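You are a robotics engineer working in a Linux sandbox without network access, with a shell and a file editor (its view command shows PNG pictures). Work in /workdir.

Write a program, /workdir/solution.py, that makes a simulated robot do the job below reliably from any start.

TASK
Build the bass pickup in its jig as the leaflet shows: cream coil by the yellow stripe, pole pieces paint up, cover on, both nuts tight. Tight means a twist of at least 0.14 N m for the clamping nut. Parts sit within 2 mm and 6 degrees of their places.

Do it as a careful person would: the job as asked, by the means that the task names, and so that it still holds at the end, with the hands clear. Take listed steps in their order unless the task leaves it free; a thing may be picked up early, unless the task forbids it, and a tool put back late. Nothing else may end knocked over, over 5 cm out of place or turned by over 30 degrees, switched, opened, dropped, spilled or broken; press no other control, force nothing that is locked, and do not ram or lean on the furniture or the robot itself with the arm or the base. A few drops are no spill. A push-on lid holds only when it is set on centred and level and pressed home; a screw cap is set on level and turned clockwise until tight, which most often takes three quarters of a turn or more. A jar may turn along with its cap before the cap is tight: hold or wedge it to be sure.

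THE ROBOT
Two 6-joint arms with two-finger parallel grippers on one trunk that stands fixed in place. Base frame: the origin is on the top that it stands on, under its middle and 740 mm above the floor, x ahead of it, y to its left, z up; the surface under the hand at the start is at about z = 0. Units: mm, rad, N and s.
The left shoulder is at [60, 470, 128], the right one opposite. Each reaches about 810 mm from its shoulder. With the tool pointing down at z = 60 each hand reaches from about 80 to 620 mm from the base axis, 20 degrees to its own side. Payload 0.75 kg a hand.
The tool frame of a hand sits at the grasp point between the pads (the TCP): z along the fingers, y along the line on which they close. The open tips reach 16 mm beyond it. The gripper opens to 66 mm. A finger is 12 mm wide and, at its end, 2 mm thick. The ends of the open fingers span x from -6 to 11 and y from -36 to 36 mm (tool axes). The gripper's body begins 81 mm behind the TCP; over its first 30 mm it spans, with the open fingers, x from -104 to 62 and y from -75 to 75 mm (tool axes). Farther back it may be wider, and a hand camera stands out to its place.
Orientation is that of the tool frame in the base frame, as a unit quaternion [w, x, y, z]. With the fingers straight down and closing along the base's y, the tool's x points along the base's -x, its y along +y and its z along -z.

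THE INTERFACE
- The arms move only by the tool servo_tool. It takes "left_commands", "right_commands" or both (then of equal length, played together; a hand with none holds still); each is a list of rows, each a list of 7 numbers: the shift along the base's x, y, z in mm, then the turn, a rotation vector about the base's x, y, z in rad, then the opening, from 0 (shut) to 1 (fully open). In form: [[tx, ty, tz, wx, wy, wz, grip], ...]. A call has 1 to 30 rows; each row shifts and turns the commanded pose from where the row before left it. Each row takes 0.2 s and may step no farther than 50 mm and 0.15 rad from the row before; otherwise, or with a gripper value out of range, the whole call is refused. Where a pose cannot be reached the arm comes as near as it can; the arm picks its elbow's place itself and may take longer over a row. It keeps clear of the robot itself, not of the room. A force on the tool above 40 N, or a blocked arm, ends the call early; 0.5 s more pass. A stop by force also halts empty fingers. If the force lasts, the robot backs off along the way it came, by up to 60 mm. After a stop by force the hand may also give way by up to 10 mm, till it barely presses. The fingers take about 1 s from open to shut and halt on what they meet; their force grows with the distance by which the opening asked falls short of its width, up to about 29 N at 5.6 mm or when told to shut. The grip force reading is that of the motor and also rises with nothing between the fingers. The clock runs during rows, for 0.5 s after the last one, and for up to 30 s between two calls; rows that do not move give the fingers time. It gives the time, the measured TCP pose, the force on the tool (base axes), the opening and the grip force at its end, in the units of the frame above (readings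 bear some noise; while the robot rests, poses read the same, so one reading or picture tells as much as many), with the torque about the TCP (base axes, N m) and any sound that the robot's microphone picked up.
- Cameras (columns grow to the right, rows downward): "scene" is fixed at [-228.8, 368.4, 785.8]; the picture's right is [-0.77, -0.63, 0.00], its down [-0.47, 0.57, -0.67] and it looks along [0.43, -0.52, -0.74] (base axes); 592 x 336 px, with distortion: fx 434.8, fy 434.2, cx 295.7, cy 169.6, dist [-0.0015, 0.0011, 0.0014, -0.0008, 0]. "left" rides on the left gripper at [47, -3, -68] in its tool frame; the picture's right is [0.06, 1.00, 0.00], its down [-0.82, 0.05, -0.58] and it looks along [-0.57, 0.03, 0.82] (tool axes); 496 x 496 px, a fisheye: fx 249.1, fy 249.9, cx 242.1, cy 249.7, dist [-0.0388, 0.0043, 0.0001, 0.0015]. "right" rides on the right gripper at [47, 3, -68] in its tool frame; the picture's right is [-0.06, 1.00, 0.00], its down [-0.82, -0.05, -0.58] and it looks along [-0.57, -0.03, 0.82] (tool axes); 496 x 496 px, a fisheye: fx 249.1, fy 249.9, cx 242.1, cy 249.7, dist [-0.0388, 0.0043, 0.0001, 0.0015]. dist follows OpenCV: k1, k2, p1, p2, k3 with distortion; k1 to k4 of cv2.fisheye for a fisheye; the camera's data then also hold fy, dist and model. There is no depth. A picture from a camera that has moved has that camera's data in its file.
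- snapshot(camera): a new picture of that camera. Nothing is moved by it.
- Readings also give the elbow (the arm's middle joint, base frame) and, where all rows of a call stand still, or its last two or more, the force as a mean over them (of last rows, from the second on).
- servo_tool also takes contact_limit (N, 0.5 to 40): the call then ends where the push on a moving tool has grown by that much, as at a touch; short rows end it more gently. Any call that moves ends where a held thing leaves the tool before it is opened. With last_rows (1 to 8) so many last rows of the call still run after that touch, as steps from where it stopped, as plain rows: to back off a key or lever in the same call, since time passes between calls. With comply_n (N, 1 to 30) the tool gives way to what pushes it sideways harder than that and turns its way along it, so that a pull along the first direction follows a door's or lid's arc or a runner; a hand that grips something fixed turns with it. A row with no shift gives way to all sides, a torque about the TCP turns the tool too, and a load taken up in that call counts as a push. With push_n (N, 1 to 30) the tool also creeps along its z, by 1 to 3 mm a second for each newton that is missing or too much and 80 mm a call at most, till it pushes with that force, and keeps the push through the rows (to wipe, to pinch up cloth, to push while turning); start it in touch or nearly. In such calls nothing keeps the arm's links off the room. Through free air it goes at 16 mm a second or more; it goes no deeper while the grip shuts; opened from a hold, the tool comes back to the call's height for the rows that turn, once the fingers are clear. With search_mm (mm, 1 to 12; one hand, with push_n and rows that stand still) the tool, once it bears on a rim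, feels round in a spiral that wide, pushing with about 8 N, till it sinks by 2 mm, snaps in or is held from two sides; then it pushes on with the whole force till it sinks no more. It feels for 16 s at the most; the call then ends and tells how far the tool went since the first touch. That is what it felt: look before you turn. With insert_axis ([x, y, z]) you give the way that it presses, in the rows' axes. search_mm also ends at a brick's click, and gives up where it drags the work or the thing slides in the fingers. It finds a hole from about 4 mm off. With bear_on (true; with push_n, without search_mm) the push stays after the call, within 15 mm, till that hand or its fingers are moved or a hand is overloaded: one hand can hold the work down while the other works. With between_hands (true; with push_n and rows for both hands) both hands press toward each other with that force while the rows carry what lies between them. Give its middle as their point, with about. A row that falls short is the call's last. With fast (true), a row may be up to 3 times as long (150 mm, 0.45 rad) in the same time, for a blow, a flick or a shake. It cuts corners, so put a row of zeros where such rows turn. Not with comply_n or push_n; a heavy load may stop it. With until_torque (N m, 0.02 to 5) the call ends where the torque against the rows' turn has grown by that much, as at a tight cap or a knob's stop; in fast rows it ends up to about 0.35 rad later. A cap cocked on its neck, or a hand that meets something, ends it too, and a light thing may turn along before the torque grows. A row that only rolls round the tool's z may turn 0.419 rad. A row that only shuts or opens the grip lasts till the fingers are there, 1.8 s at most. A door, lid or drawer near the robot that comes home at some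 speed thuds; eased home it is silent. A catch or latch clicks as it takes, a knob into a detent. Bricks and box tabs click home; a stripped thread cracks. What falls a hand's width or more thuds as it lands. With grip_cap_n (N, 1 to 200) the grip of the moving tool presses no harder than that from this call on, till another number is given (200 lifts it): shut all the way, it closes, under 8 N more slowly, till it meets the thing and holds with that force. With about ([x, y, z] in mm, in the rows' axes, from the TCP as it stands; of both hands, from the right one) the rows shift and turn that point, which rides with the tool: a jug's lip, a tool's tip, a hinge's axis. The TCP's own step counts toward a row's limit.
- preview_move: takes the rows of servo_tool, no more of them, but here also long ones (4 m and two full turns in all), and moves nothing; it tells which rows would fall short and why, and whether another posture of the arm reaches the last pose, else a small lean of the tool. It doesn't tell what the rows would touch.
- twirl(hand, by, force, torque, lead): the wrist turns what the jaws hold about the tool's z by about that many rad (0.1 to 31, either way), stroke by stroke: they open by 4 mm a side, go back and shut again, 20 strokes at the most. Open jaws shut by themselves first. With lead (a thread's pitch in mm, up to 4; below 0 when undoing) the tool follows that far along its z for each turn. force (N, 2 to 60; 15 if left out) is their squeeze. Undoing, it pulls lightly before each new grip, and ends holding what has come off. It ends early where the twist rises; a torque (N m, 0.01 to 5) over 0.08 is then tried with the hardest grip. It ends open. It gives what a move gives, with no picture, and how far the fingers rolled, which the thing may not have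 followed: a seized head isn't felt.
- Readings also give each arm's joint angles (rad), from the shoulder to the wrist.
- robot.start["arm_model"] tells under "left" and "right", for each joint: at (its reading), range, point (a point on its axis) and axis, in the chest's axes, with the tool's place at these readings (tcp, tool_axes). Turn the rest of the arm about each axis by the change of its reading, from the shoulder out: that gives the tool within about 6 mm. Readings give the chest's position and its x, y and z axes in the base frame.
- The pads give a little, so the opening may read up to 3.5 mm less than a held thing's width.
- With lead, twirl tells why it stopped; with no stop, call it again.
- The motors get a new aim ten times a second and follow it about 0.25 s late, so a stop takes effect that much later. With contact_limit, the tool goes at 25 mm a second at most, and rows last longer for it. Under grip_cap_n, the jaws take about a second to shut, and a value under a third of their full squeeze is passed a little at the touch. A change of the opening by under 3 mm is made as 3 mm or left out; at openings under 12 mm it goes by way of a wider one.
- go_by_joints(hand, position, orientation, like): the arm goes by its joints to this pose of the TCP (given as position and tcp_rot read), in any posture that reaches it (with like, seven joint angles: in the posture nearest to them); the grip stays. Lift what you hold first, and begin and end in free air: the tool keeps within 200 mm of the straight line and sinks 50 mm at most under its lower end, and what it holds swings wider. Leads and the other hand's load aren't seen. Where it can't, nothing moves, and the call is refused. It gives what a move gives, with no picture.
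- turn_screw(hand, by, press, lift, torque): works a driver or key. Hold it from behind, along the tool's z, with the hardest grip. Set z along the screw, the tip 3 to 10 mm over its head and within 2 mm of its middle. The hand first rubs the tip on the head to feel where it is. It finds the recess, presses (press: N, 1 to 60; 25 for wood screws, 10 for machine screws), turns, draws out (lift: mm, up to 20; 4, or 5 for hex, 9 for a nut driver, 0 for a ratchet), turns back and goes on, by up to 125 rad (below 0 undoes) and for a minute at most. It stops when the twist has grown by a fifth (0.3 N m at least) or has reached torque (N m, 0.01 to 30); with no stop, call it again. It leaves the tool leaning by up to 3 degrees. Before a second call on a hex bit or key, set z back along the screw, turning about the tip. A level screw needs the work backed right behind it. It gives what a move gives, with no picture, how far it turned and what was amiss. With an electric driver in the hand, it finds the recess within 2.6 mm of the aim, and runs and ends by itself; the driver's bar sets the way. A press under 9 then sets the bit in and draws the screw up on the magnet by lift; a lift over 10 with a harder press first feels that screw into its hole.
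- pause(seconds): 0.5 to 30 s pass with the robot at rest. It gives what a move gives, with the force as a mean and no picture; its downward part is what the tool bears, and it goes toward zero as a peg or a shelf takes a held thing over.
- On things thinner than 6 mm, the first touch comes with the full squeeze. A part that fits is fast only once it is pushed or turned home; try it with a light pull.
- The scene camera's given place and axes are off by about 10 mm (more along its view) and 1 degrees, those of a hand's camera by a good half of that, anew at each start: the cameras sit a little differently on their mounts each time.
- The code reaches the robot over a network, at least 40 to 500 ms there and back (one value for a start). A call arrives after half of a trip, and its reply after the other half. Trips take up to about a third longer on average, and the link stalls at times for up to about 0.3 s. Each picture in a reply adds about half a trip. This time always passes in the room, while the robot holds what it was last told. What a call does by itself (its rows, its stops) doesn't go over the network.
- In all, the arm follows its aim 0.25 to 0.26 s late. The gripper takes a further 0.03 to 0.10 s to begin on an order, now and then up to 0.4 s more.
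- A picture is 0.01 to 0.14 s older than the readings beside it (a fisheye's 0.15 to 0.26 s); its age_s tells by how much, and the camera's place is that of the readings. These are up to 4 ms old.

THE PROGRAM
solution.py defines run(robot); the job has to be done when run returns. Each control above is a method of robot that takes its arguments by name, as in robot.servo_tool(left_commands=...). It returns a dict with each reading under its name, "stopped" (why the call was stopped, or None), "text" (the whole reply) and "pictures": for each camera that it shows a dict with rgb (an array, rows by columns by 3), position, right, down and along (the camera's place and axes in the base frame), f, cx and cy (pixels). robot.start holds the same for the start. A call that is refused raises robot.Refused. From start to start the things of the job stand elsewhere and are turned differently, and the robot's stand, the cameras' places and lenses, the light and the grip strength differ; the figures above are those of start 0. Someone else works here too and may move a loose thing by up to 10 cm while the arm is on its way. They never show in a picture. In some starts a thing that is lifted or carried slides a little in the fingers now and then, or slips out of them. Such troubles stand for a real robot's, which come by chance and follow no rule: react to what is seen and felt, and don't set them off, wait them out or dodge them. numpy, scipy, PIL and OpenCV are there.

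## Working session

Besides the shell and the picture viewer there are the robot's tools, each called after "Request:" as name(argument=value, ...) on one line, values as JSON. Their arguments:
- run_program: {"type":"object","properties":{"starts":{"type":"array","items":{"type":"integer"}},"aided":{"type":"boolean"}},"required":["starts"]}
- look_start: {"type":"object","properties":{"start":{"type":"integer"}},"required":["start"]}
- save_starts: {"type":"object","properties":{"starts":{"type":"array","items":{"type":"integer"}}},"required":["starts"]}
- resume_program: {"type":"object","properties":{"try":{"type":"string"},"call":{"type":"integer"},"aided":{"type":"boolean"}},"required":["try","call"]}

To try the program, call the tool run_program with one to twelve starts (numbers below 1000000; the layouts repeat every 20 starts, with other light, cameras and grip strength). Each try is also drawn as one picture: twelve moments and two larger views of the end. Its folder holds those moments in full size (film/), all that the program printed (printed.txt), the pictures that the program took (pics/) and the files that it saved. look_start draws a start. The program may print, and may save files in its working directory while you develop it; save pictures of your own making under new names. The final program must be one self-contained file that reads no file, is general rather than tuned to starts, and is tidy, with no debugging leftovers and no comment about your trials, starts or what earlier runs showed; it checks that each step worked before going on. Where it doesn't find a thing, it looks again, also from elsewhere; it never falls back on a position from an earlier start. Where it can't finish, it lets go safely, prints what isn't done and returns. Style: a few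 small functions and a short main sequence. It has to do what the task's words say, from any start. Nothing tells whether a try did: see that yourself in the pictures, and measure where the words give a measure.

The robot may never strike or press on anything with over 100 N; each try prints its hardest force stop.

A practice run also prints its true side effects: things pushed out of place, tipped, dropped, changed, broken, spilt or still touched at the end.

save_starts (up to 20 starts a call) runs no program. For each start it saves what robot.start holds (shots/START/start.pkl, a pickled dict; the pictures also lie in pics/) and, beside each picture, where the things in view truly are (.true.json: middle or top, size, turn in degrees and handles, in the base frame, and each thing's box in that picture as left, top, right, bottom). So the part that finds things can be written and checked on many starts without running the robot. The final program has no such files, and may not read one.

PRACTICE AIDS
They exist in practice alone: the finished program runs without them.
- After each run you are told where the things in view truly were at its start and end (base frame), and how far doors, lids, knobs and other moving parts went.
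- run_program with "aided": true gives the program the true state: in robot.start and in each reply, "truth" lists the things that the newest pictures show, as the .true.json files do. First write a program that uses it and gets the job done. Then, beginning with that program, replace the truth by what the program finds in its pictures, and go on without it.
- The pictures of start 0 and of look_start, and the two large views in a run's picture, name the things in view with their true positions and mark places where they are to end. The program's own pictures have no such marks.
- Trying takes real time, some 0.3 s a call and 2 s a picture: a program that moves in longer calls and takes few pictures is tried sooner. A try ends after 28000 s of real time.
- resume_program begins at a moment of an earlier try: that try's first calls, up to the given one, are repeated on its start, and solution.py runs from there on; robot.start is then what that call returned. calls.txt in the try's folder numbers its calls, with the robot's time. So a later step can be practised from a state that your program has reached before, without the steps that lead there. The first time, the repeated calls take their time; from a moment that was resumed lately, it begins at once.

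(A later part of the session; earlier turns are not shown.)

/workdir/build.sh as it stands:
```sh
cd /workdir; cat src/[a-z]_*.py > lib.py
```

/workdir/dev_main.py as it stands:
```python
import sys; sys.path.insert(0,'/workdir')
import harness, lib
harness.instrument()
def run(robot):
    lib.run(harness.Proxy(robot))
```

```bash
cd /workdir && cat src/a_geometry.py src/a_log.py src/b_arm.py src/g_plans.py
```

```text
import collections
import functools
import itertools

import cv2
import numpy as np
from scipy.optimize import least_squares
from scipy.spatial.transform import Rotation

# ------------------------------------------------------------------ geometry

X, Y, Z = np.eye(3)


def unit(v):
    v = np.asarray(v, float)
    return v / (np.linalg.norm(v, axis=-1, keepdims=True) + 1e-12)


def pose(rotation=np.eye(3), place=(0, 0, 0)):
    T = np.eye(4)
    T[:3, :3], T[:3, 3] = rotation, place
    return T


def shift(x=0.0, y=0.0, z=0.0):
    return pose(place=(x, y, z))


def turn(axis, degrees):
    return pose(cv2.Rodrigues(axis * np.radians(degrees))[0])


def inv(T):
    return pose(T[:3, :3].T, -T[:3, :3].T @ T[:3, 3])


def apply(T, points):
    return np.asarray(points, float) @ T[:3, :3].T + T[:3, 3]


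def motion(step):
    """The pose for a shift (mm) and a rotation vector (rad)."""
    return pose(cv2.Rodrigues(np.array(step[3:], float))[0], step[:3])


def between(A, B):
    """The shift and rotation vector, in the outer frame, that take pose A to pose B."""
    return np.r_[B[:3, 3] - A[:3, 3], Rotation.from_matrix(B[:3, :3] @ A[:3, :3].T).as_rotvec()]


def displaced(T, step):
    """T after a shift and a turn, both in the outer frame."""
    return pose(motion(step)[:3, :3] @ T[:3, :3], T[:3, 3] + step[:3])


def axes_pose(axes, place):
    return pose(Rotation.from_matrix(np.transpose(axes)).as_matrix(), place)


def heading(v):
    return np.degrees(np.arctan2(v[1], v[0]))


DOWN = pose(np.diag([-1.0, 1.0, -1.0]))


def levelled(T, z):
    """T laid flat at the height z."""
    return shift(*T[:2, 3], z) @ turn(Z, heading(T[:3, 0]))


def log(*items):
    if len(items) == 4 and hasattr(items[2], "score"):
        d = between(np.eye(4), inv(items[3]) @ items[2].pose)
        items = items[:2] + ("%.2f" % items[2].score, items[2].count, np.r_[d[:3], np.degrees(d[3:])].round(1))
    LINES.append(" ".join(str(np.round(item, 2) if isinstance(item, (np.ndarray, np.floating)) else item) for item in items))
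    open("log.txt", "a").write(LINES[-1] + "\n")


LINES = []


# ---------------------------------------------------------------------- arms


JOINTS = [0, 1, 3, 4, 5, 6]
FULL_OPENING = 66.0
ROW_GRID = np.repeat([0.1, np.radians(0.01)], 3)  # the robot rounds a row's numbers to these
# How far (degrees) a joint's command has to lead it to move it backward or forward.
SLACK = np.radians([[-0.12, -0.17, -0.70, -0.10, -0.25, -0.10], [0.12, 0.60, -0.10, 0.10, 0.20, 0.10]])
SHOULDER_SLACK_PER_MM = np.radians([-0.005, -0.0015])


class Trouble(Exception):
    """A step did not work out."""


class Arm:
    """One arm: its kinematics, their calibration, and moves that allow for the joints' friction."""

    def __init__(self, robot, hand):
        self.robot, self.hand = robot, hand
        model, chest = robot.start["arm_model"][hand], np.array(robot.start["chest position"])
        self.axes = unit(np.array(model["axis"])[JOINTS])
        self.points = np.array(model["point"])[JOINTS] + chest
        self.zero, self.range = np.array(model["at"])[JOINTS], np.array(model["range"])[JOINTS]
        self.flange = axes_pose(model["tool_axes"], model["tcp"] + chest)
        self.side = np.sign(self.points[0, 1])
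        self.clockwise = np.eye(6)[5] * np.sign(self.axes[5] @ self.flange[:3, 2])
        self.errors = np.zeros(13)  # six joint offsets, the shoulder's sag, the camera's mount
        self.slack = SLACK.copy()
        self.opening, self.held = FULL_OPENING, None
        self.load = self.taken = self.source = None  # the held thing's pose: in the fingers now, when taken, and on the table
        self.read(robot.start)
        self.command = self.chain(self.q)[0]
        self.nominal_mount = inv(self.command) @ camera_pose(robot.start["pictures"][hand])

    def chain(self, q):
        """The tool pose, its Jacobian and the joints' places at these joint angles."""
        T, axes, points = np.eye(4), [], []
        for axis, point, angle in zip(self.axes, self.points, q - self.zero):
            axes.append(T[:3, :3] @ axis)
            points.append(apply(T, point))
            rotation = cv2.Rodrigues(axis * angle)[0]
            T = T @ pose(rotation, point - rotation @ point)
        T = T @ self.flange
        return T, np.vstack([np.cross(axes, T[:3, 3] - points).T, np.transpose(axes)]), np.array(points)

    def reach(self, q):
        return np.linalg.norm(self.chain(q)[2][4, :2] - self.points[0, :2])

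    def true_pose(self, q, errors=None):
        errors = self.errors if errors is None else errors
        sag = np.eye(6)[1] * errors[6] * (self.reach(q) - 450) / 200
        return self.chain(q + errors[:6] + sag)[0]

    def mount(self, errors=None):
        return motion((self.errors if errors is None else errors)[7:]) @ self.nominal_mount

    @property
    def tool(self):
        return self.true_pose(self.q)

    @property
    def roll(self):
        return self.q @ self.clockwise

    def solve(self, T, q):
        """The joint readings, near q, that truly put the tool at T; None if there are none."""
        for _ in range(25):
            miss = between(self.true_pose(q), T)
            if np.abs(miss * [1, 1, 1, 200, 200, 200]).max() < 0.02:
                inside = (q > self.range[:, 0] + 0.08) & (q < self.range[:, 1] - 0.08)
                return q if inside.all() and q[2] > 0.3 and q[4] > 0.25 else None
            step = np.linalg.lstsq(self.chain(q + self.errors[:6])[1], miss, rcond=None)[0]
            q = q + step * min(1, 0.5 / np.abs(step).max())
        return None

    def nearby(self, T):
        """The joint readings for a pose close by."""
        q = self.solve(T, self.q)
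        if q is None:
            raise Trouble("a pose is out of reach")
        return q

    def posture(self, T):
        """The joint readings of the usual elbow-up posture for T, or None."""
        wrist = apply(T, [0, 0, -200]) - self.points[0]
        bearing = np.arctan2(wrist[1], wrist[0])
        now = self.chain(self.zero)[2][4] - self.points[0]
        q = np.array([self.zero[0] + self.axes[0, 2] * (bearing - np.arctan2(now[1], now[0])), 0.4, 1.3, 0, 1.4, 0])
        roll = between(self.chain(q)[0], T)[3:] @ self.chain(q)[1][3:, 5]
        for q[5] in (roll, roll - np.sign(roll) * 2 * np.pi):
            found = self.solve(T, q.copy())
            if found is not None:
                return found
        return None

    def read(self, reply):
        """Take the joint angles that agree best with a reply's joint and pose readings."""
        hand = self.hand
        seen = pose(Rotation.from_quat(np.roll(reply[hand + "_tcp_rot"], -1)).as_matrix(), reply[hand + "_position"])
        q = np.array(reply[hand + "_joint angles"])[JOINTS]
        T, J, _ = self.chain(q)
        weight = 1 / np.array([0.1] * 3 + [0.001] * 3)
        self.q = q + np.linalg.lstsq(np.vstack([J * weight[:, None], np.eye(6) / 0.0007]),
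                                     np.r_[between(T, seen) * weight, np.zeros(6)], rcond=None)[0]
        self.width, self.reply = reply[hand + "_gripper_width"], reply

    def gap(self):
        """How far each joint's command leads it."""
        T, J, _ = self.chain(self.q)
        gap = np.linalg.solve(J, between(T, self.command))
        return gap + np.linalg.solve(J, between(self.chain(self.q + gap)[0], self.command))

    def leads(self, q):
        leads = self.slack.copy()
        leads[:, 1] += SHOULDER_SLACK_PER_MM * self.reach(q)
        return leads

    def anchor(self):
        """Set the robot's commanded pose to a known one that holds the arm where it is."""
        T = self.chain(self.q + self.leads(self.q).mean(0))[0]
        self.command = pose(T[:3, :3], T[:3, 3].round(1))
        quaternion = np.roll(Rotation.from_matrix(T[:3, :3]).as_quat(), 1).tolist()
        try:
            self.read(self.robot.go_by_joints(hand=self.hand, position=self.command[:3, 3].tolist(), orientation=quaternion))
        except self.robot.Refused as refusal:
            raise Trouble(str(refusal)) from refusal

    def send(self, commands, rest=2, **options):
        """Play commanded joint angles as rows. Gives why the robot stopped early, or None."""
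        rows, grip = [], self.opening / FULL_OPENING
        for q in commands:
            T = self.chain(q)[0]
            step = between(self.command, T)
            count = int(np.ceil(max(np.linalg.norm(step[:3]) / 45, np.linalg.norm(step[3:]) / 0.14, 1e-6)))
            for left in range(count, 0, -1):
                step = np.round(between(self.command, T) / left / ROW_GRID) * ROW_GRID
                rows.append([*step.tolist(), grip])
                self.command = displaced(self.command, step)
        rows += [[0.0] * 6 + [grip]] * rest
        for first in range(0, len(rows), 30):
            self.read(self.robot.servo_tool(**{self.hand + "_commands": rows[first:first + 30]}, **options))
            short = [key for key in self.reply if "out of reach" in key]
            if self.reply["stopped"] or short:
                why = self.reply["stopped"] or short[0]
                log("STOP", self.hand, self.tool[:3, 3], self.reply["stopped"] or [line for line in self.reply["text"].split("\n") if "reach" in line])
                self.anchor()
                return why
        return None

    def follow(self, path, rest=2, **options):
        """Move through joint angles, each joint led by as much as its friction takes."""
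        q, gap, commands = self.q, self.gap(), []
        for goal in path:
            back, forward = self.leads(goal)
            lead = back + (forward - back) * np.clip(0.5 + (goal - q) / np.radians(0.3), 0, 1)
            if np.abs(lead - gap).max() > np.radians(0.3):
                commands.append(q + 0.85 * lead + 0.15 * gap)
            commands.append(goal + lead)
            q, gap = goal, lead
        return self.send(commands, rest, **options)

    def settle(self, T, within=0.3, tries=6):
        """Bring the tool to T through free air, learning the leads as it goes. Gives the miss (mm)."""
        for _ in range(tries):
            goal, miss = self.nearby(T), between(self.tool, T)
            if np.linalg.norm(miss[:3]) < within and np.linalg.norm(miss[3:]) < within * 0.02:
                break
            share = np.clip(0.5 + (goal - self.q) / np.radians(0.3), 0, 1)
            why = self.follow([goal], rest=3)
            if why is None:
                self.slack += 0.3 * np.array([1 - share, share]) * np.clip(goal - self.q, -0.01, 0.01)
            elif "out of reach" not in why:
                raise Trouble("the arm met something")
        return np.linalg.norm(between(self.tool, T)[:3])

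    def move(self, T, rest=2):
        """Go straight to a pose close by."""
        path = self.line(self.q, self.nearby(T))
        why = "a pose is out of reach" if path is None else self.follow(path, rest)
        if why:
            raise Trouble(why)

    def set_jaws(self, opening):
        self.opening = opening
        self.send([], rest=1)
        self.send([], rest=2)

    def line(self, start, end):
        """Joint angles along the tool's straight line from one posture to another, or None."""
        a, b = self.true_pose(start)[:3, 3], self.true_pose(end)[:3, 3]
        count = int(max(np.linalg.norm(b - a) / 30, np.abs(end - start).max() / 0.13)) + 1
        path = []
        for share in np.linspace(0, 1, count + 1)[1:]:
            q = start + share * (end - start)
            path.append(self.solve(pose(self.true_pose(q)[:3, :3], a + share * (b - a)), q))
            if path[-1] is None:
                return None
        return path


# ------------------------------------------------------------- choosing grips

SPARE = (15, 12, 7)  # by how much the fingers open wider than a thing, as there is room
LET_GO, PAD_MIDDLE = 7, 3
DETOUR = 20  # the cost of setting a part down and taking it anew
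# How high over a flat thing's underside the fingertips go, each with a cost, and how far what it rests on may hold them up.
TIP_HEIGHTS = {"plate": {-4: 0, -2: 15}, "cover": {7: 0, 13: 8}, "coil": {3: 0, 7: 8}, ON_EDGE: {10: 0}}
GIVE = {"plate": 3.2}
# For each angle between the tool and a round thing's axis: the height of the grip and how far the tips go past it.
ROUND_GRIPS = {"pole": {0: (17, 3.5), 10: (17, 3), 20: (17, 2.5), 30: (17, 2), 40: (10, 0.3), 70: (10, 2), 90: (11, 3), 110: (11, 2), 135: (11, 0.3)},
               "nut": {0: (25, 5), 15: (25, 4), 45: (25, 4), 70: (25, 5), 90: (25, 6), 110: (24, 5), 135: (22, 4)}}

Move = collections.namedtuple("Move", "cost arm grip source target")
NO_MOVE = Move(np.inf, None, None, None, None)


def fingertips(depth=0):
    """The tool pointing down, the middle of its fingertips so far below the origin."""
    return DOWN @ shift(-PAD_MIDDLE, 0, depth - 16)


def grips(name, angles):
    """Tool poses in a thing's frame at these angles to its axis, each with a cost for leaning and for being off centre."""
    if name not in ROUND:
        return [(cost + (lean / 10) ** 2 + abs(along) / 2, shift(0, along, height + abs(lean) / 12) @ turn(X, lean) @ turn(Z, 90) @ fingertips())
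                for height, cost in TIP_HEIGHTS[name].items() for lean in (0, 15, -15, 22, -22, 30, -30) for along in (0, 20, -20)]
    across = [((angle / 10) ** 2 if angle < 35 else 2 * (angle in (70, 110)), shift(z=height) @ turn(Y, -angle) @ turn(Z, flip) @ fingertips(depth))
              for angle, (height, depth) in ROUND_GRIPS[name].items() if angles[0] <= angle <= angles[1] for flip in (0, 180)[:1 + (angle > 0)]]
    end_to_end = [(8 + abs(lean) / 5, shift(z=SHAPES[name].size[2] / 2) @ turn(Z, lean) @ turn(Y, -90) @ turn(Z, flip) @ fingertips(2))
                  for flip in (90, 270) for lean in (0, 20, -20)]
    return across + end_to_end * (angles[1] >= 90)


def span(thing, grip):
    """A thing's width between the fingers."""
    return np.ptp(apply(inv(grip), thing.shape.corners)[:, 1])


def opening_for(thing, grip, spare=SPARE[-1]):
    return min(span(thing, grip) + spare, FULL_OPENING)


def spun(thing, place, angles):
    """A thing's pose turned about the vertical through its middle."""
    middle = apply(place, thing.shape.size * Z / 2)
    return [shift(*middle) @ turn(Z, angle) @ shift(*-middle) @ place for angle in angles]


def alike(thing, place):
    """The poses that can't be told from this one."""
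    angles = (0, 180) if thing.name not in ROUND else range(0, 360, 15) if abs(place[2, 2]) > 0.7 else (0,)
    return [place @ turn(Z, angle) for angle in angles]


def easiest(bench, arm, thing, places, grip):
    """Of these places of a thing, the one at which the grip is least awkward, with its cost."""
    others, best = [other for other in bench.things if other is not thing], (np.inf, None)
    reaches = [np.linalg.norm(apply(place @ grip, -200 * Z)[:2] - arm.points[0, :2]) for place in places]
    for place, reach in zip(places, reaches):
        far = (max(reach - 490, 0) / 20) ** 2 + (max(230 - reach, 0) / 20) ** 2
        if reach > 600 or far > best[0]:
            continue
        margins = bench.margins(shift(z=GIVE.get(thing.name, 0)) @ place @ grip, opening_for(thing, grip), others)
        cost = far + np.sum(np.maximum(3 - margins[1:], 0) ** 2) + (1 + (place @ grip)[0, 0]) / 10
        cost += 10 * sum(np.linalg.norm(between(place @ grip, T) / [15, 15, 200, 0.4, 0.4, 0.6]) < 1 for T in bench.mishaps)
        q = arm.posture(place @ grip) if margins[0] > 0 and margins[1:].min() > 0.4 and cost < best[0] else None
        if q is not None:
            cost += np.sum(np.square([max(0.6 - q[4], 0) * 6, max(abs(q[5]) - 2.5, 0) * 3, q[5] / 4]))
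            best = min(best, (cost, place), key=lambda option: option[0])
    return best


def best_move(bench, thing, sources, targets, angles):
    """The least awkward way to take a thing at one of the sources and put it at one of the targets."""
    best = NO_MOVE
    for cost, grip in sorted(grips(thing.name, angles), key=lambda option: option[0]):
        for arm in bench.arms if cost < best.cost else ():
            taking, source = easiest(bench, arm, thing, sources, grip)
            if cost + taking < best.cost:
                putting, target = easiest(bench, arm, thing, targets, grip)
                best = min(best, Move(cost + taking + putting, arm, grip, source, target), key=lambda move: move.cost)
    return best


def free_spots(bench, thing, near):
    """Places on the table with room for a thing, those closest to near first."""
    spots = np.array([(x, y, 5.0) for x in range(130, 420, 40) for y in range(-320, 321, 40)])
    obstacles = bench.bodies + [(other.shape, other.pose) for other in bench.things if other is not thing]
    room = np.min([bench.ground.room(spots) - 20] + [shape.distance(apply(inv(place), spots)) for shape, place in obstacles], 0)
    spots = spots[room > thing.shape.size.max() / 2 + 25]
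    return [shift(x, y) for x, y, _ in sorted(spots, key=lambda spot: np.linalg.norm(spot - near))]


def next_move(bench, thing, seat):
    """A part's move into its seat, or else to a free spot and an attitude from which it gets there more easily."""
    sources, seats, seating = alike(thing, thing.pose), alike(thing, seat), (0, 0 if thing.name == "nut" else 30)
    spots = free_spots(bench, thing, (seat[:3, 3] + thing.middle) / 2)[:24]
    if thing.name == ON_EDGE:
        tipping = [T for spot in spots[:6] for T in spun(thing, spot @ shift(z=4.3) @ turn(Y, 46), range(0, 360, 30))]
        return best_move(bench, thing, sources, tipping, seating)
    best = best_move(bench, thing, sources, seats, seating) if thing.upright else NO_MOVE
    righting = (0, 30) if thing.upright or thing.name not in ROUND else (35, 50)
    to_stand, to_lie = (best_move(bench, thing, sources, sources, angles).cost / 2 for angles in (righting, (60, 135)))
    for spot in spots:
        if DETOUR + min(to_stand, to_lie) >= best.cost:
            break
        standing = spun(thing, spot, range(0, 360, 15))
        onward = DETOUR + best_move(bench, thing, standing, seats, seating).cost
        if onward + to_stand < best.cost:
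            first = best_move(bench, thing, sources, standing, righting)
            best = min(best, first._replace(cost=first.cost + onward), key=lambda move: move.cost)
        if onward + to_lie + DETOUR < best.cost and thing.name in ROUND and not thing.upright:
            second = best_move(bench, thing, spun(thing, spot @ lying(thing.name, 0), range(0, 360, 30)), standing, righting)
            first = best_move(bench, thing, sources, [second.source], (60, 135)) if second.arm else second
            best = min(best, first._replace(cost=first.cost + second.cost + onward + DETOUR), key=lambda move: move.cost)
    return best
```

```bash
cd /workdir && cat src/f_bench.py src/c_shapes.py
```

```text
# ------------------------------------------------------- the bench as a whole

SURVEY = [(200, 380, 190, 0), (160, 230, 190, -100), (170, 230, 190, 170), (190, 230, 190, 0), (190, 60, 190, 0)]
FAR_SURVEY = [(330, 130, 170, 20), (350, 300, 170, -20)]
HUBS = [(200, 220), (100, 220), (0, 220), (240, 300)]  # roomy places for rolling the wrist
JIG_VIEWS = [(30, 110, 0, 0), (60, 110, -90, 0), (20, 110, -45, 15), (20, 110, 80, -15), (30, 120, 20, -20)]


class Bench:
    """Both arms and what is known of the things on the table."""

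    def __init__(self, robot):
        self.robot, self.arms = robot, [Arm(robot, hand) for hand in ("left", "right")]
        self.bodies, self.ground, self.things, self.jig = robot_bodies(self.arms), Ground(), [], None
        self.working, self.mishaps = self.arms[0], []  # the arm in use; tool poses at which this step went wrong
        self.studs = {}  # for each stud's y in the jig: the arm that put its nut on, and where that arm found it

    def look(self, arm):
        return View(arm, self.robot.snapshot(camera=arm.hand)["pictures"][arm.hand])

    def margins(self, T, width, things=()):
        """The gripper's distance at T from the table and each obstacle, in units of the least that feels safe."""
        points = gripper_points(width)
        safe, points = 2 + 0.1 * (16 - points[:, 2]), apply(T, points)
        near = [(thing.shape, thing.pose) for thing in things if np.linalg.norm(thing.pose[:3, 3] - T[:3, 3]) < 300]
        gaps = [points[:, 2], self.ground.room(points)] + [shape.distance(apply(inv(place), points))
                                                           for shape, place in self.bodies + near]
        return (np.array(gaps) / safe).min(1)

    def lowest(self, arm, T):
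        """The height of the lowest point of the gripper and its load."""
        load = [] if arm.held is None else [apply(arm.load, arm.held.shape.corners)]
        return apply(T, np.vstack([gripper_points(arm.opening)] + load))[:, 2].min()

    def above(self, arm, T, extra=0):
        """T, raised till the gripper and its load pass over everything on the table."""
        floor = max([STUD_TOP] + [thing.top for thing in self.things if thing is not arm.held]) + 14 + extra
        return shift(z=max(floor - self.lowest(arm, T), 0)) @ T

    def routes(self, arm, goal):
        """Ways to the goal posture as lists of postures: up, across and down, the low and direct ones first."""
        for extra in (0, 25, 60):
            over = [arm.solve(self.above(arm, arm.true_pose(q), extra), q) for q in (arm.q, goal)]
            if any(q is None for q in over):
                continue
            yield [*over, goal]
            for x, y in HUBS:
                hub = arm.posture(shift(x, arm.side * y, max(arm.true_pose(q)[2, 3] for q in over)) @ DOWN)
                if hub is not None:
                    yield [over[0], *(np.where(arm.clockwise, q, hub) for q in over), over[1], goal]

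    def travel(self, arm, T):
        """Take the tool, and what it holds, to T by a way that keeps clear of everything."""
        goal, best = arm.posture(T), (0.3, None)
        for route in self.routes(arm, goal) if goal is not None else ():
            legs = [arm.line(a, b) for a, b in zip([arm.q] + route, route)]
            if any(leg is None for leg in legs):
                continue
            across = [arm.true_pose(q) for leg in legs[1:-1] for q in leg][:-1]
            room = min([min(self.margins(P, arm.opening)[1:].min(), 4 - (self.above(arm, P) - P)[2, 3] / 2) for P in across], default=4)
            best = max(best, (room, legs), key=lambda option: option[0])
            if room > 2:
                break
        if best[1] is None:
            raise Trouble("no clear way leads to a pose")
        for leg in best[1]:
            if np.abs(leg[-1] - arm.q).max() > 0.012 and arm.follow(leg, rest=1):
                raise Trouble("the arm met something on its way")

    def park(self, arm):
        self.travel(arm, shift(230, arm.side * 400, 220) @ DOWN)

    def use(self, arm):
        """Get the other arm out of this one's way."""
        self.working, other = arm, self.arms[1 - self.arms.index(arm)]
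        if other.side * other.tool[1, 3] < 380 or other.tool[2, 3] < 190:
            self.park(other)

    def nearest(self, point):
        return min(self.arms, key=lambda arm: np.linalg.norm(point - arm.points[0]))

    def safe(self, arm, T):
        return self.margins(T, arm.opening, self.things).min() > 1.5 and arm.posture(T) is not None

    def views(self, arm, poses):
        """Pictures from as many of the tool poses as can be reached safely."""
        self.use(arm)
        views = []
        for T in poses:
            if self.safe(arm, T):
                self.travel(arm, T)
                arm.send([], rest=3)
                views.append(self.look(arm))
        return views

    def survey(self, arm, stations, twist=0):
        return self.views(arm, [shift(x, arm.side * y, z) @ turn(Z, arm.side * angle + twist) @ DOWN for x, y, z, angle in stations])

    def take_stock(self, views, middle=np.zeros(3), radius=np.inf):
        """Replace what is known of the loose things round a point with what these views show."""
        def away(thing):
            return np.linalg.norm((thing.middle - middle)[:2])

        masks = {view: colour_masks(view) for view in views}
        self.things = [thing for thing in self.things if thing.done or away(thing) > radius]
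        for kind in ("rack", "plate", "cover", "cream", "black"):
            if not any(thing.kind == kind for thing in self.things):
                self.things += spot_flat(views, masks, kind, self.ground, self.things)
        flat = [thing for thing in self.things if thing.name not in ROUND]
        self.ground.add(views, masks, flat)
        for kind in COUNTS:
            known = [thing.pose for thing in self.things if thing.kind == kind]
            self.things += [thing for thing in spot_small(views, masks, kind, self.ground, flat, known) if away(thing) < radius + 80]
        for thing in self.things:
            thing.done |= thing.name == "rack"

    def inspect(self, point, radius):
        """Look at a place from all sides, as close by as is safe, and take stock there."""
        arm = self.nearest(point)
        arm.opening, poses = FULL_OPENING, []
        for angle in (-80, 0, 80, 160):
            options = []
            for share in (0, 0.2, 0.4, 0.6):
                x, y = point[:2] + share * ([230, arm.side * 230] - point[:2])
                away = [x, y] - arm.points[0, :2]
                options.append(shift(x, y, 75 + 0.4 * radius + 60 * share) @ turn(Z, heading(away)) @ shift(-10)
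                               @ turn(Y, -np.clip((np.linalg.norm(away) - 480) / 4, 0, 30)) @ turn(Z, angle) @ DOWN)
            poses += [T for T in options if self.safe(arm, T)][:1]
        self.take_stock(self.views(arm, poses), point, radius)

    def search(self, twist):
        """Look over the whole table again."""
        self.take_stock([view for arm in self.arms for view in self.survey(arm, SURVEY + FAR_SURVEY, twist)])

    def explore(self):
        """Find the jig, calibrate both arms on it and take stock of the parts."""
        for arm in self.arms:
            arm.anchor()
            arm.move(shift(230, *arm.tool[1:3, 3]) @ DOWN)
        views, sights = [], []
        for arm in self.arms:
            own = self.survey(arm, SURVEY)
            sights.append(max((sight_fingers(view) for view in own[-3:]), key=lambda sight: sight.fit.count))
            arm.errors[7:] = between(np.eye(4), inv(arm.nominal_mount @ sights[-1].fit.pose))
            for twist in (None, 40, -40):
                own += [] if twist is None else self.survey(arm, SURVEY, twist)
                seen = self.sight_jig(own)
                if seen:
                    break
            else:
                raise Trouble("the jig is nowhere to be seen")
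            best = max(seen, key=lambda sight: sight.fit.count)
            self.jig = Thing("jig", levelled(best.view.camera @ best.fit.pose, 0))
            x, y = self.jig.pose[:2, 3]
            close = self.views(arm, [shift(x, y + arm.side * side, z) @ turn(Z, arm.side * angle) @ turn(Y, -lean) @ DOWN
                                     for side, z, angle, lean in JIG_VIEWS])
            sights += seen + self.sight_jig(close)
            views += own + close
        calibrate(self.arms, self.jig, sights)
        for view in views:
            view.update()
        self.ground.add(views, {view: colour_masks(view) for view in views}, [self.jig])
        views += [view for arm in self.arms[::-1] for view in self.survey(arm, FAR_SURVEY)]
        for view in views:
            mask = colour_masks(view)["any"]
            sights += [Sight(view, name, view.fit(SHAPES[name], sight.fit.pose, FREE, (2,))) for name in ("rack", "plate", "cover")
                       for sight in sight_flat(view, name, mask, [8, 8, 3, 0.02, 0.02, 0.2]) if sight.fit.score > 0.82]
        calibrate(self.arms, self.jig, sights)
        for view in views:
            view.update()
        self.jig.done, self.things = True, [self.jig]
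        self.take_stock(views)
        for plate in [thing for thing in self.things if thing.name == "plate"]:
            self.things.append(Thing("stand", levelled(plate.pose, 0)))
            self.things[-1].done = True

    @staticmethod
    def sight_jig(views):
        for view in views:
            view.update()
        return [sight for view in views for sight in sight_flat(view, "jig", colour_masks(view)["teal"], FREE)]


# -------------------------------------------------------------------- shapes

BOTH, ON_EDGE = (-1, 1), "coil on edge"
BLOCK_TOP, STUD_TOP, STUD_Y = 28.0, 45.0, 63.0
PLATE_TOP, COIL_X, COIL_TOP, HOLE_YS = 2.0, 16.5, 12.0, (-28.5, -9.5, 9.5, 28.5)
POLE_LENGTH, NUT_LENGTH, RACK_FLOOR = 20.0, 30.0, 4.0


class Shape:
    """A thing's edges, for fitting it to pictures, and the boxes and drums that it fills."""

    def __init__(self):
        self.points, self.tangents = np.zeros((0, 3)), np.zeros((0, 3))
        self.boxes, self.drums, self.outlined = [], [], []

    def add(self, points, tangents):
        self.points, self.tangents = np.vstack([self.points, points]), np.vstack([self.tangents, tangents])

    def line(self, a, b, count):
        self.add(np.linspace(a, b, count + 2)[1:-1], np.tile(unit(np.subtract(b, a)), (count, 1)))

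    def ring(self, x, y, z, radius, count=14):
        way = circle(count)
        self.add([x, y, z] + radius * way, np.cross(Z, way))

    def outline(self, x0, x1, y0, y1, z):
        for y in (y0, y1):
            self.line((x0, y, z), (x1, y, z), int((x1 - x0) / 4) + 2)
        for x in (x0, x1):
            self.line((x, y0, z), (x, y1, z), int((y1 - y0) / 4) + 2)

    def block(self, half_x, half_y, top):
        self.outline(-half_x, half_x, -half_y, half_y, top)
        self.boxes.append(np.array([[-half_x, -half_y, 0], [half_x, half_y, top]]))

    def drum(self, radius, bottom, top, count=20):
        self.ring(0, 0, top, radius, count)
        self.ring(0, 0, bottom, radius, count)
        self.drums.append((radius, bottom, top))
        self.outlined.append((radius, bottom, top))

    def edges(self, eye):
        """Edge points and their directions, with the drums' outlines as seen from the eye."""
        points, tangents = [self.points], [self.tangents]
        for radius, bottom, top in self.outlined:
            spread = np.arccos(min(radius / (np.hypot(*eye[:2]) + 1e-9), 1))
            for angle in np.arctan2(eye[1], eye[0]) + spread * np.array(BOTH):
                side = radius * np.cos(angle), radius * np.sin(angle)
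                points.append(np.linspace([*side, bottom], [*side, top], 9)[1:-1])
                tangents.append(np.tile(Z, (7, 1)))
        return np.vstack(points), np.vstack(tangents)

    def hides(self, eye, points, margin=-0.15):
        """Which points the thing hides from the eye."""
        ray = points - eye + 1e-9
        hidden = np.zeros(len(points), bool)
        for low, high in self.boxes:
            a, b = (low - margin - eye) / ray, (high + margin - eye) / ray
            enter, leave = np.minimum(a, b).max(1), np.maximum(a, b).min(1)
            hidden |= (enter < leave) & (enter < 1) & (leave > 0)
        for radius, bottom, top in self.drums:
            square, half = (ray[:, :2] ** 2).sum(1), ray[:, :2] @ eye[:2]
            root = np.sqrt(np.maximum(half ** 2 - square * (eye[:2] @ eye[:2] - (radius + margin) ** 2), 0))
            a, b = (bottom - margin - eye[2]) / ray[:, 2], (top + margin - eye[2]) / ray[:, 2]
            enter = np.maximum((-half - root) / square, np.minimum(a, b))
            leave = np.minimum((-half + root) / square, np.maximum(a, b))
            hidden |= (enter < leave) & (enter < 1) & (leave > 0)
        return hidden

    def distance(self, points):
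        """How far points lie outside the thing."""
        gaps = [np.abs(points - (low + high) / 2) - (high - low) / 2 for low, high in self.boxes]
        gaps += [np.c_[np.hypot(points[:, 0], points[:, 1]) - radius, np.abs(points[:, 2] - (low + top) / 2) - (top - low) / 2]
                 for radius, low, top in self.drums]
        return np.min([np.linalg.norm(np.maximum(gap, 0), axis=1) + np.minimum(gap.max(1), 0) for gap in gaps], 0)

    def solids(self):
        """The corner points of each convex piece."""
        return [np.array(list(itertools.product(*box.T))) for box in self.boxes] + [
            np.vstack([radius * circle(16) + z * Z for z in ends]) for radius, *ends in self.drums]

    def corners(self):
        return np.vstack(self.solids())

    def size(self):
        return np.ptp(self.corners, axis=0)


def circle(count):
    angles = np.arange(count) * 2 * np.pi / count
    return np.c_[np.cos(angles), np.sin(angles), np.zeros(count)]


def make_shapes():
    """All shapes stand on z = 0 with their length along y; poles and nuts have their axis along z."""
    shapes = {name: Shape() for name in ("jig", "rack", "stand", "plate", "coil", ON_EDGE, "cover", "pole", "nut")}
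    jig, rack, stand, plate, coil, on_edge, cover, pole, nut = shapes.values()
    jig.block(48.8, 93.6, 15.5)
    jig.block(18.8, 77.5, BLOCK_TOP)
    jig.outline(-47.0, -36.7, -40, 40, 17.4)
    rack.block(35.9, 67.4, 12.2)
    stand.block(18, 50, 14)
    plate.block(28.4, 73, PLATE_TOP)
    coil.block(9.1, 46, COIL_TOP)
    cover.block(28.6, 50.1, 19.1)
    cover.boxes.append(np.array([[-11.1, -73.2, 0], [11.1, 73.2, 2]]))
    for y in HOLE_YS:
        coil.ring(0, y, COIL_TOP, 4.65)
    for end in BOTH:
        plate.ring(0, end * STUD_Y, PLATE_TOP, 2.8)
        coil.ring(0, end * 40, COIL_TOP, 1.95, 8)
        cover.ring(0, end * STUD_Y, 2, 2.76)
        cover.line((-11.1, end * 73.2, 2), (11.1, end * 73.2, 2), 8)
        for side in BOTH:
            jig.ring(side * 39.9, end * 84.7, 17.8, 3.35, 10)
            plate.ring(side * COIL_X, end * 40, 8.6, 1.4, 6)
            cover.line((side * 11.1, end * 50.1, 2), (side * 11.1, end * 73.2, 2), 8)
            for y in (9.5, 28.5):
                cover.ring(side * COIL_X, end * y, 19.1, 5.1)
            for y in (15, 45):
                rack.ring(side * 16, end * y, 12.2, 5.34, 10)
    on_edge.boxes.append(np.array([[-6, -46, 0], [6, 46, 18]]))
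    on_edge.outline(-4, 4, -45, 45, 18)
    pole.drum(4.5, 0, 9.6, 12)
    pole.drum(4.55, 9.6, POLE_LENGTH, 28)
    nut.drum(5.5, 0, 20, 12)
    nut.drum(11.8, 20, NUT_LENGTH, 28)
    for z in (0, NUT_LENGTH):
        nut.ring(0, 0, z, 2.65, 12)
    return shapes


SHAPES = make_shapes()


def finger_edges(width):
    """The sharp edges of both fingers, in the tool frame."""
    fingers = Shape()
    for side in BOTH:
        near, far, far_root, outer, outer_root = (np.array([[7.76, 0, 16], [-1.43, -0.1, 15.9], [-23.5, 6.1, -45.2], [
            8.49, 1.4, 16], [17.9, 22.5, -31.4]]) + width / 2 * Y) * [1, side, 1]
        fingers.line(near, far, 8)
        fingers.line(far, far_root, 24)
        fingers.line(outer, outer_root, 24)
    return fingers


def finger_slices(width, side, count):
    """The corners of one finger's cross-sections from its tip to its root, in the tool frame."""
    depths, far, near, inner, outer = np.array([[-72, -30, 26, 9, 45], [-44, -23.5, 26, 6.1, 31], [
        -36.7, -20.5, 19, 5.3, 25], [16, -1.5, 8.5, 0, 1.8]]).T
    return np.array([[(np.interp(z, depths, x), side * (width / 2 + np.interp(z, depths, y)), z)
                      for x in (far, near) for y in (inner, outer)] for z in np.linspace(16, -72, count)])


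@functools.cache
def gripper_points(width):
    """Points that outline the gripper and the wrist, in the tool frame."""
    fingers = [finger_slices(width, side, 19).reshape(-1, 3) for side in BOTH]
    body = [(x, y, z) for x in np.linspace(-104, 62, 7) for y in np.linspace(-75, 75, 5) for z in (-81, -111)]
    camera = [(x, y, -62) for x in (40, 62) for y in (-18, 18)]
    return np.vstack(fingers + [body, camera] + [50 * circle(8) - depth * Z for depth in (160, 220)])


def robot_bodies(arms):
    """The camera mast and the arms' feet, as (shape, pose)."""
    foot, tube, base = Shape(), Shape(), Shape()
    foot.drums, tube.drums = [(50, 0, 44), (40, 44, 90)], [(26, 0, 600)]
    base.drums = [(104, 0, 22), (68, 0, 190)]
    base.boxes = [np.array([[-190, -50, 0], [0, 50, 60]]), np.array([[-80, -98, 0], [80, 98, 80]])]
    return [(foot, np.eye(4)), (tube, shift(z=70) @ turn(Y, -16))] + [(base, shift(*arm.points[0, :2])) for arm in arms]
```

```bash
cd /workdir && sh build.sh && cp dev_main.py solution.py
```

```text
(no output)
```

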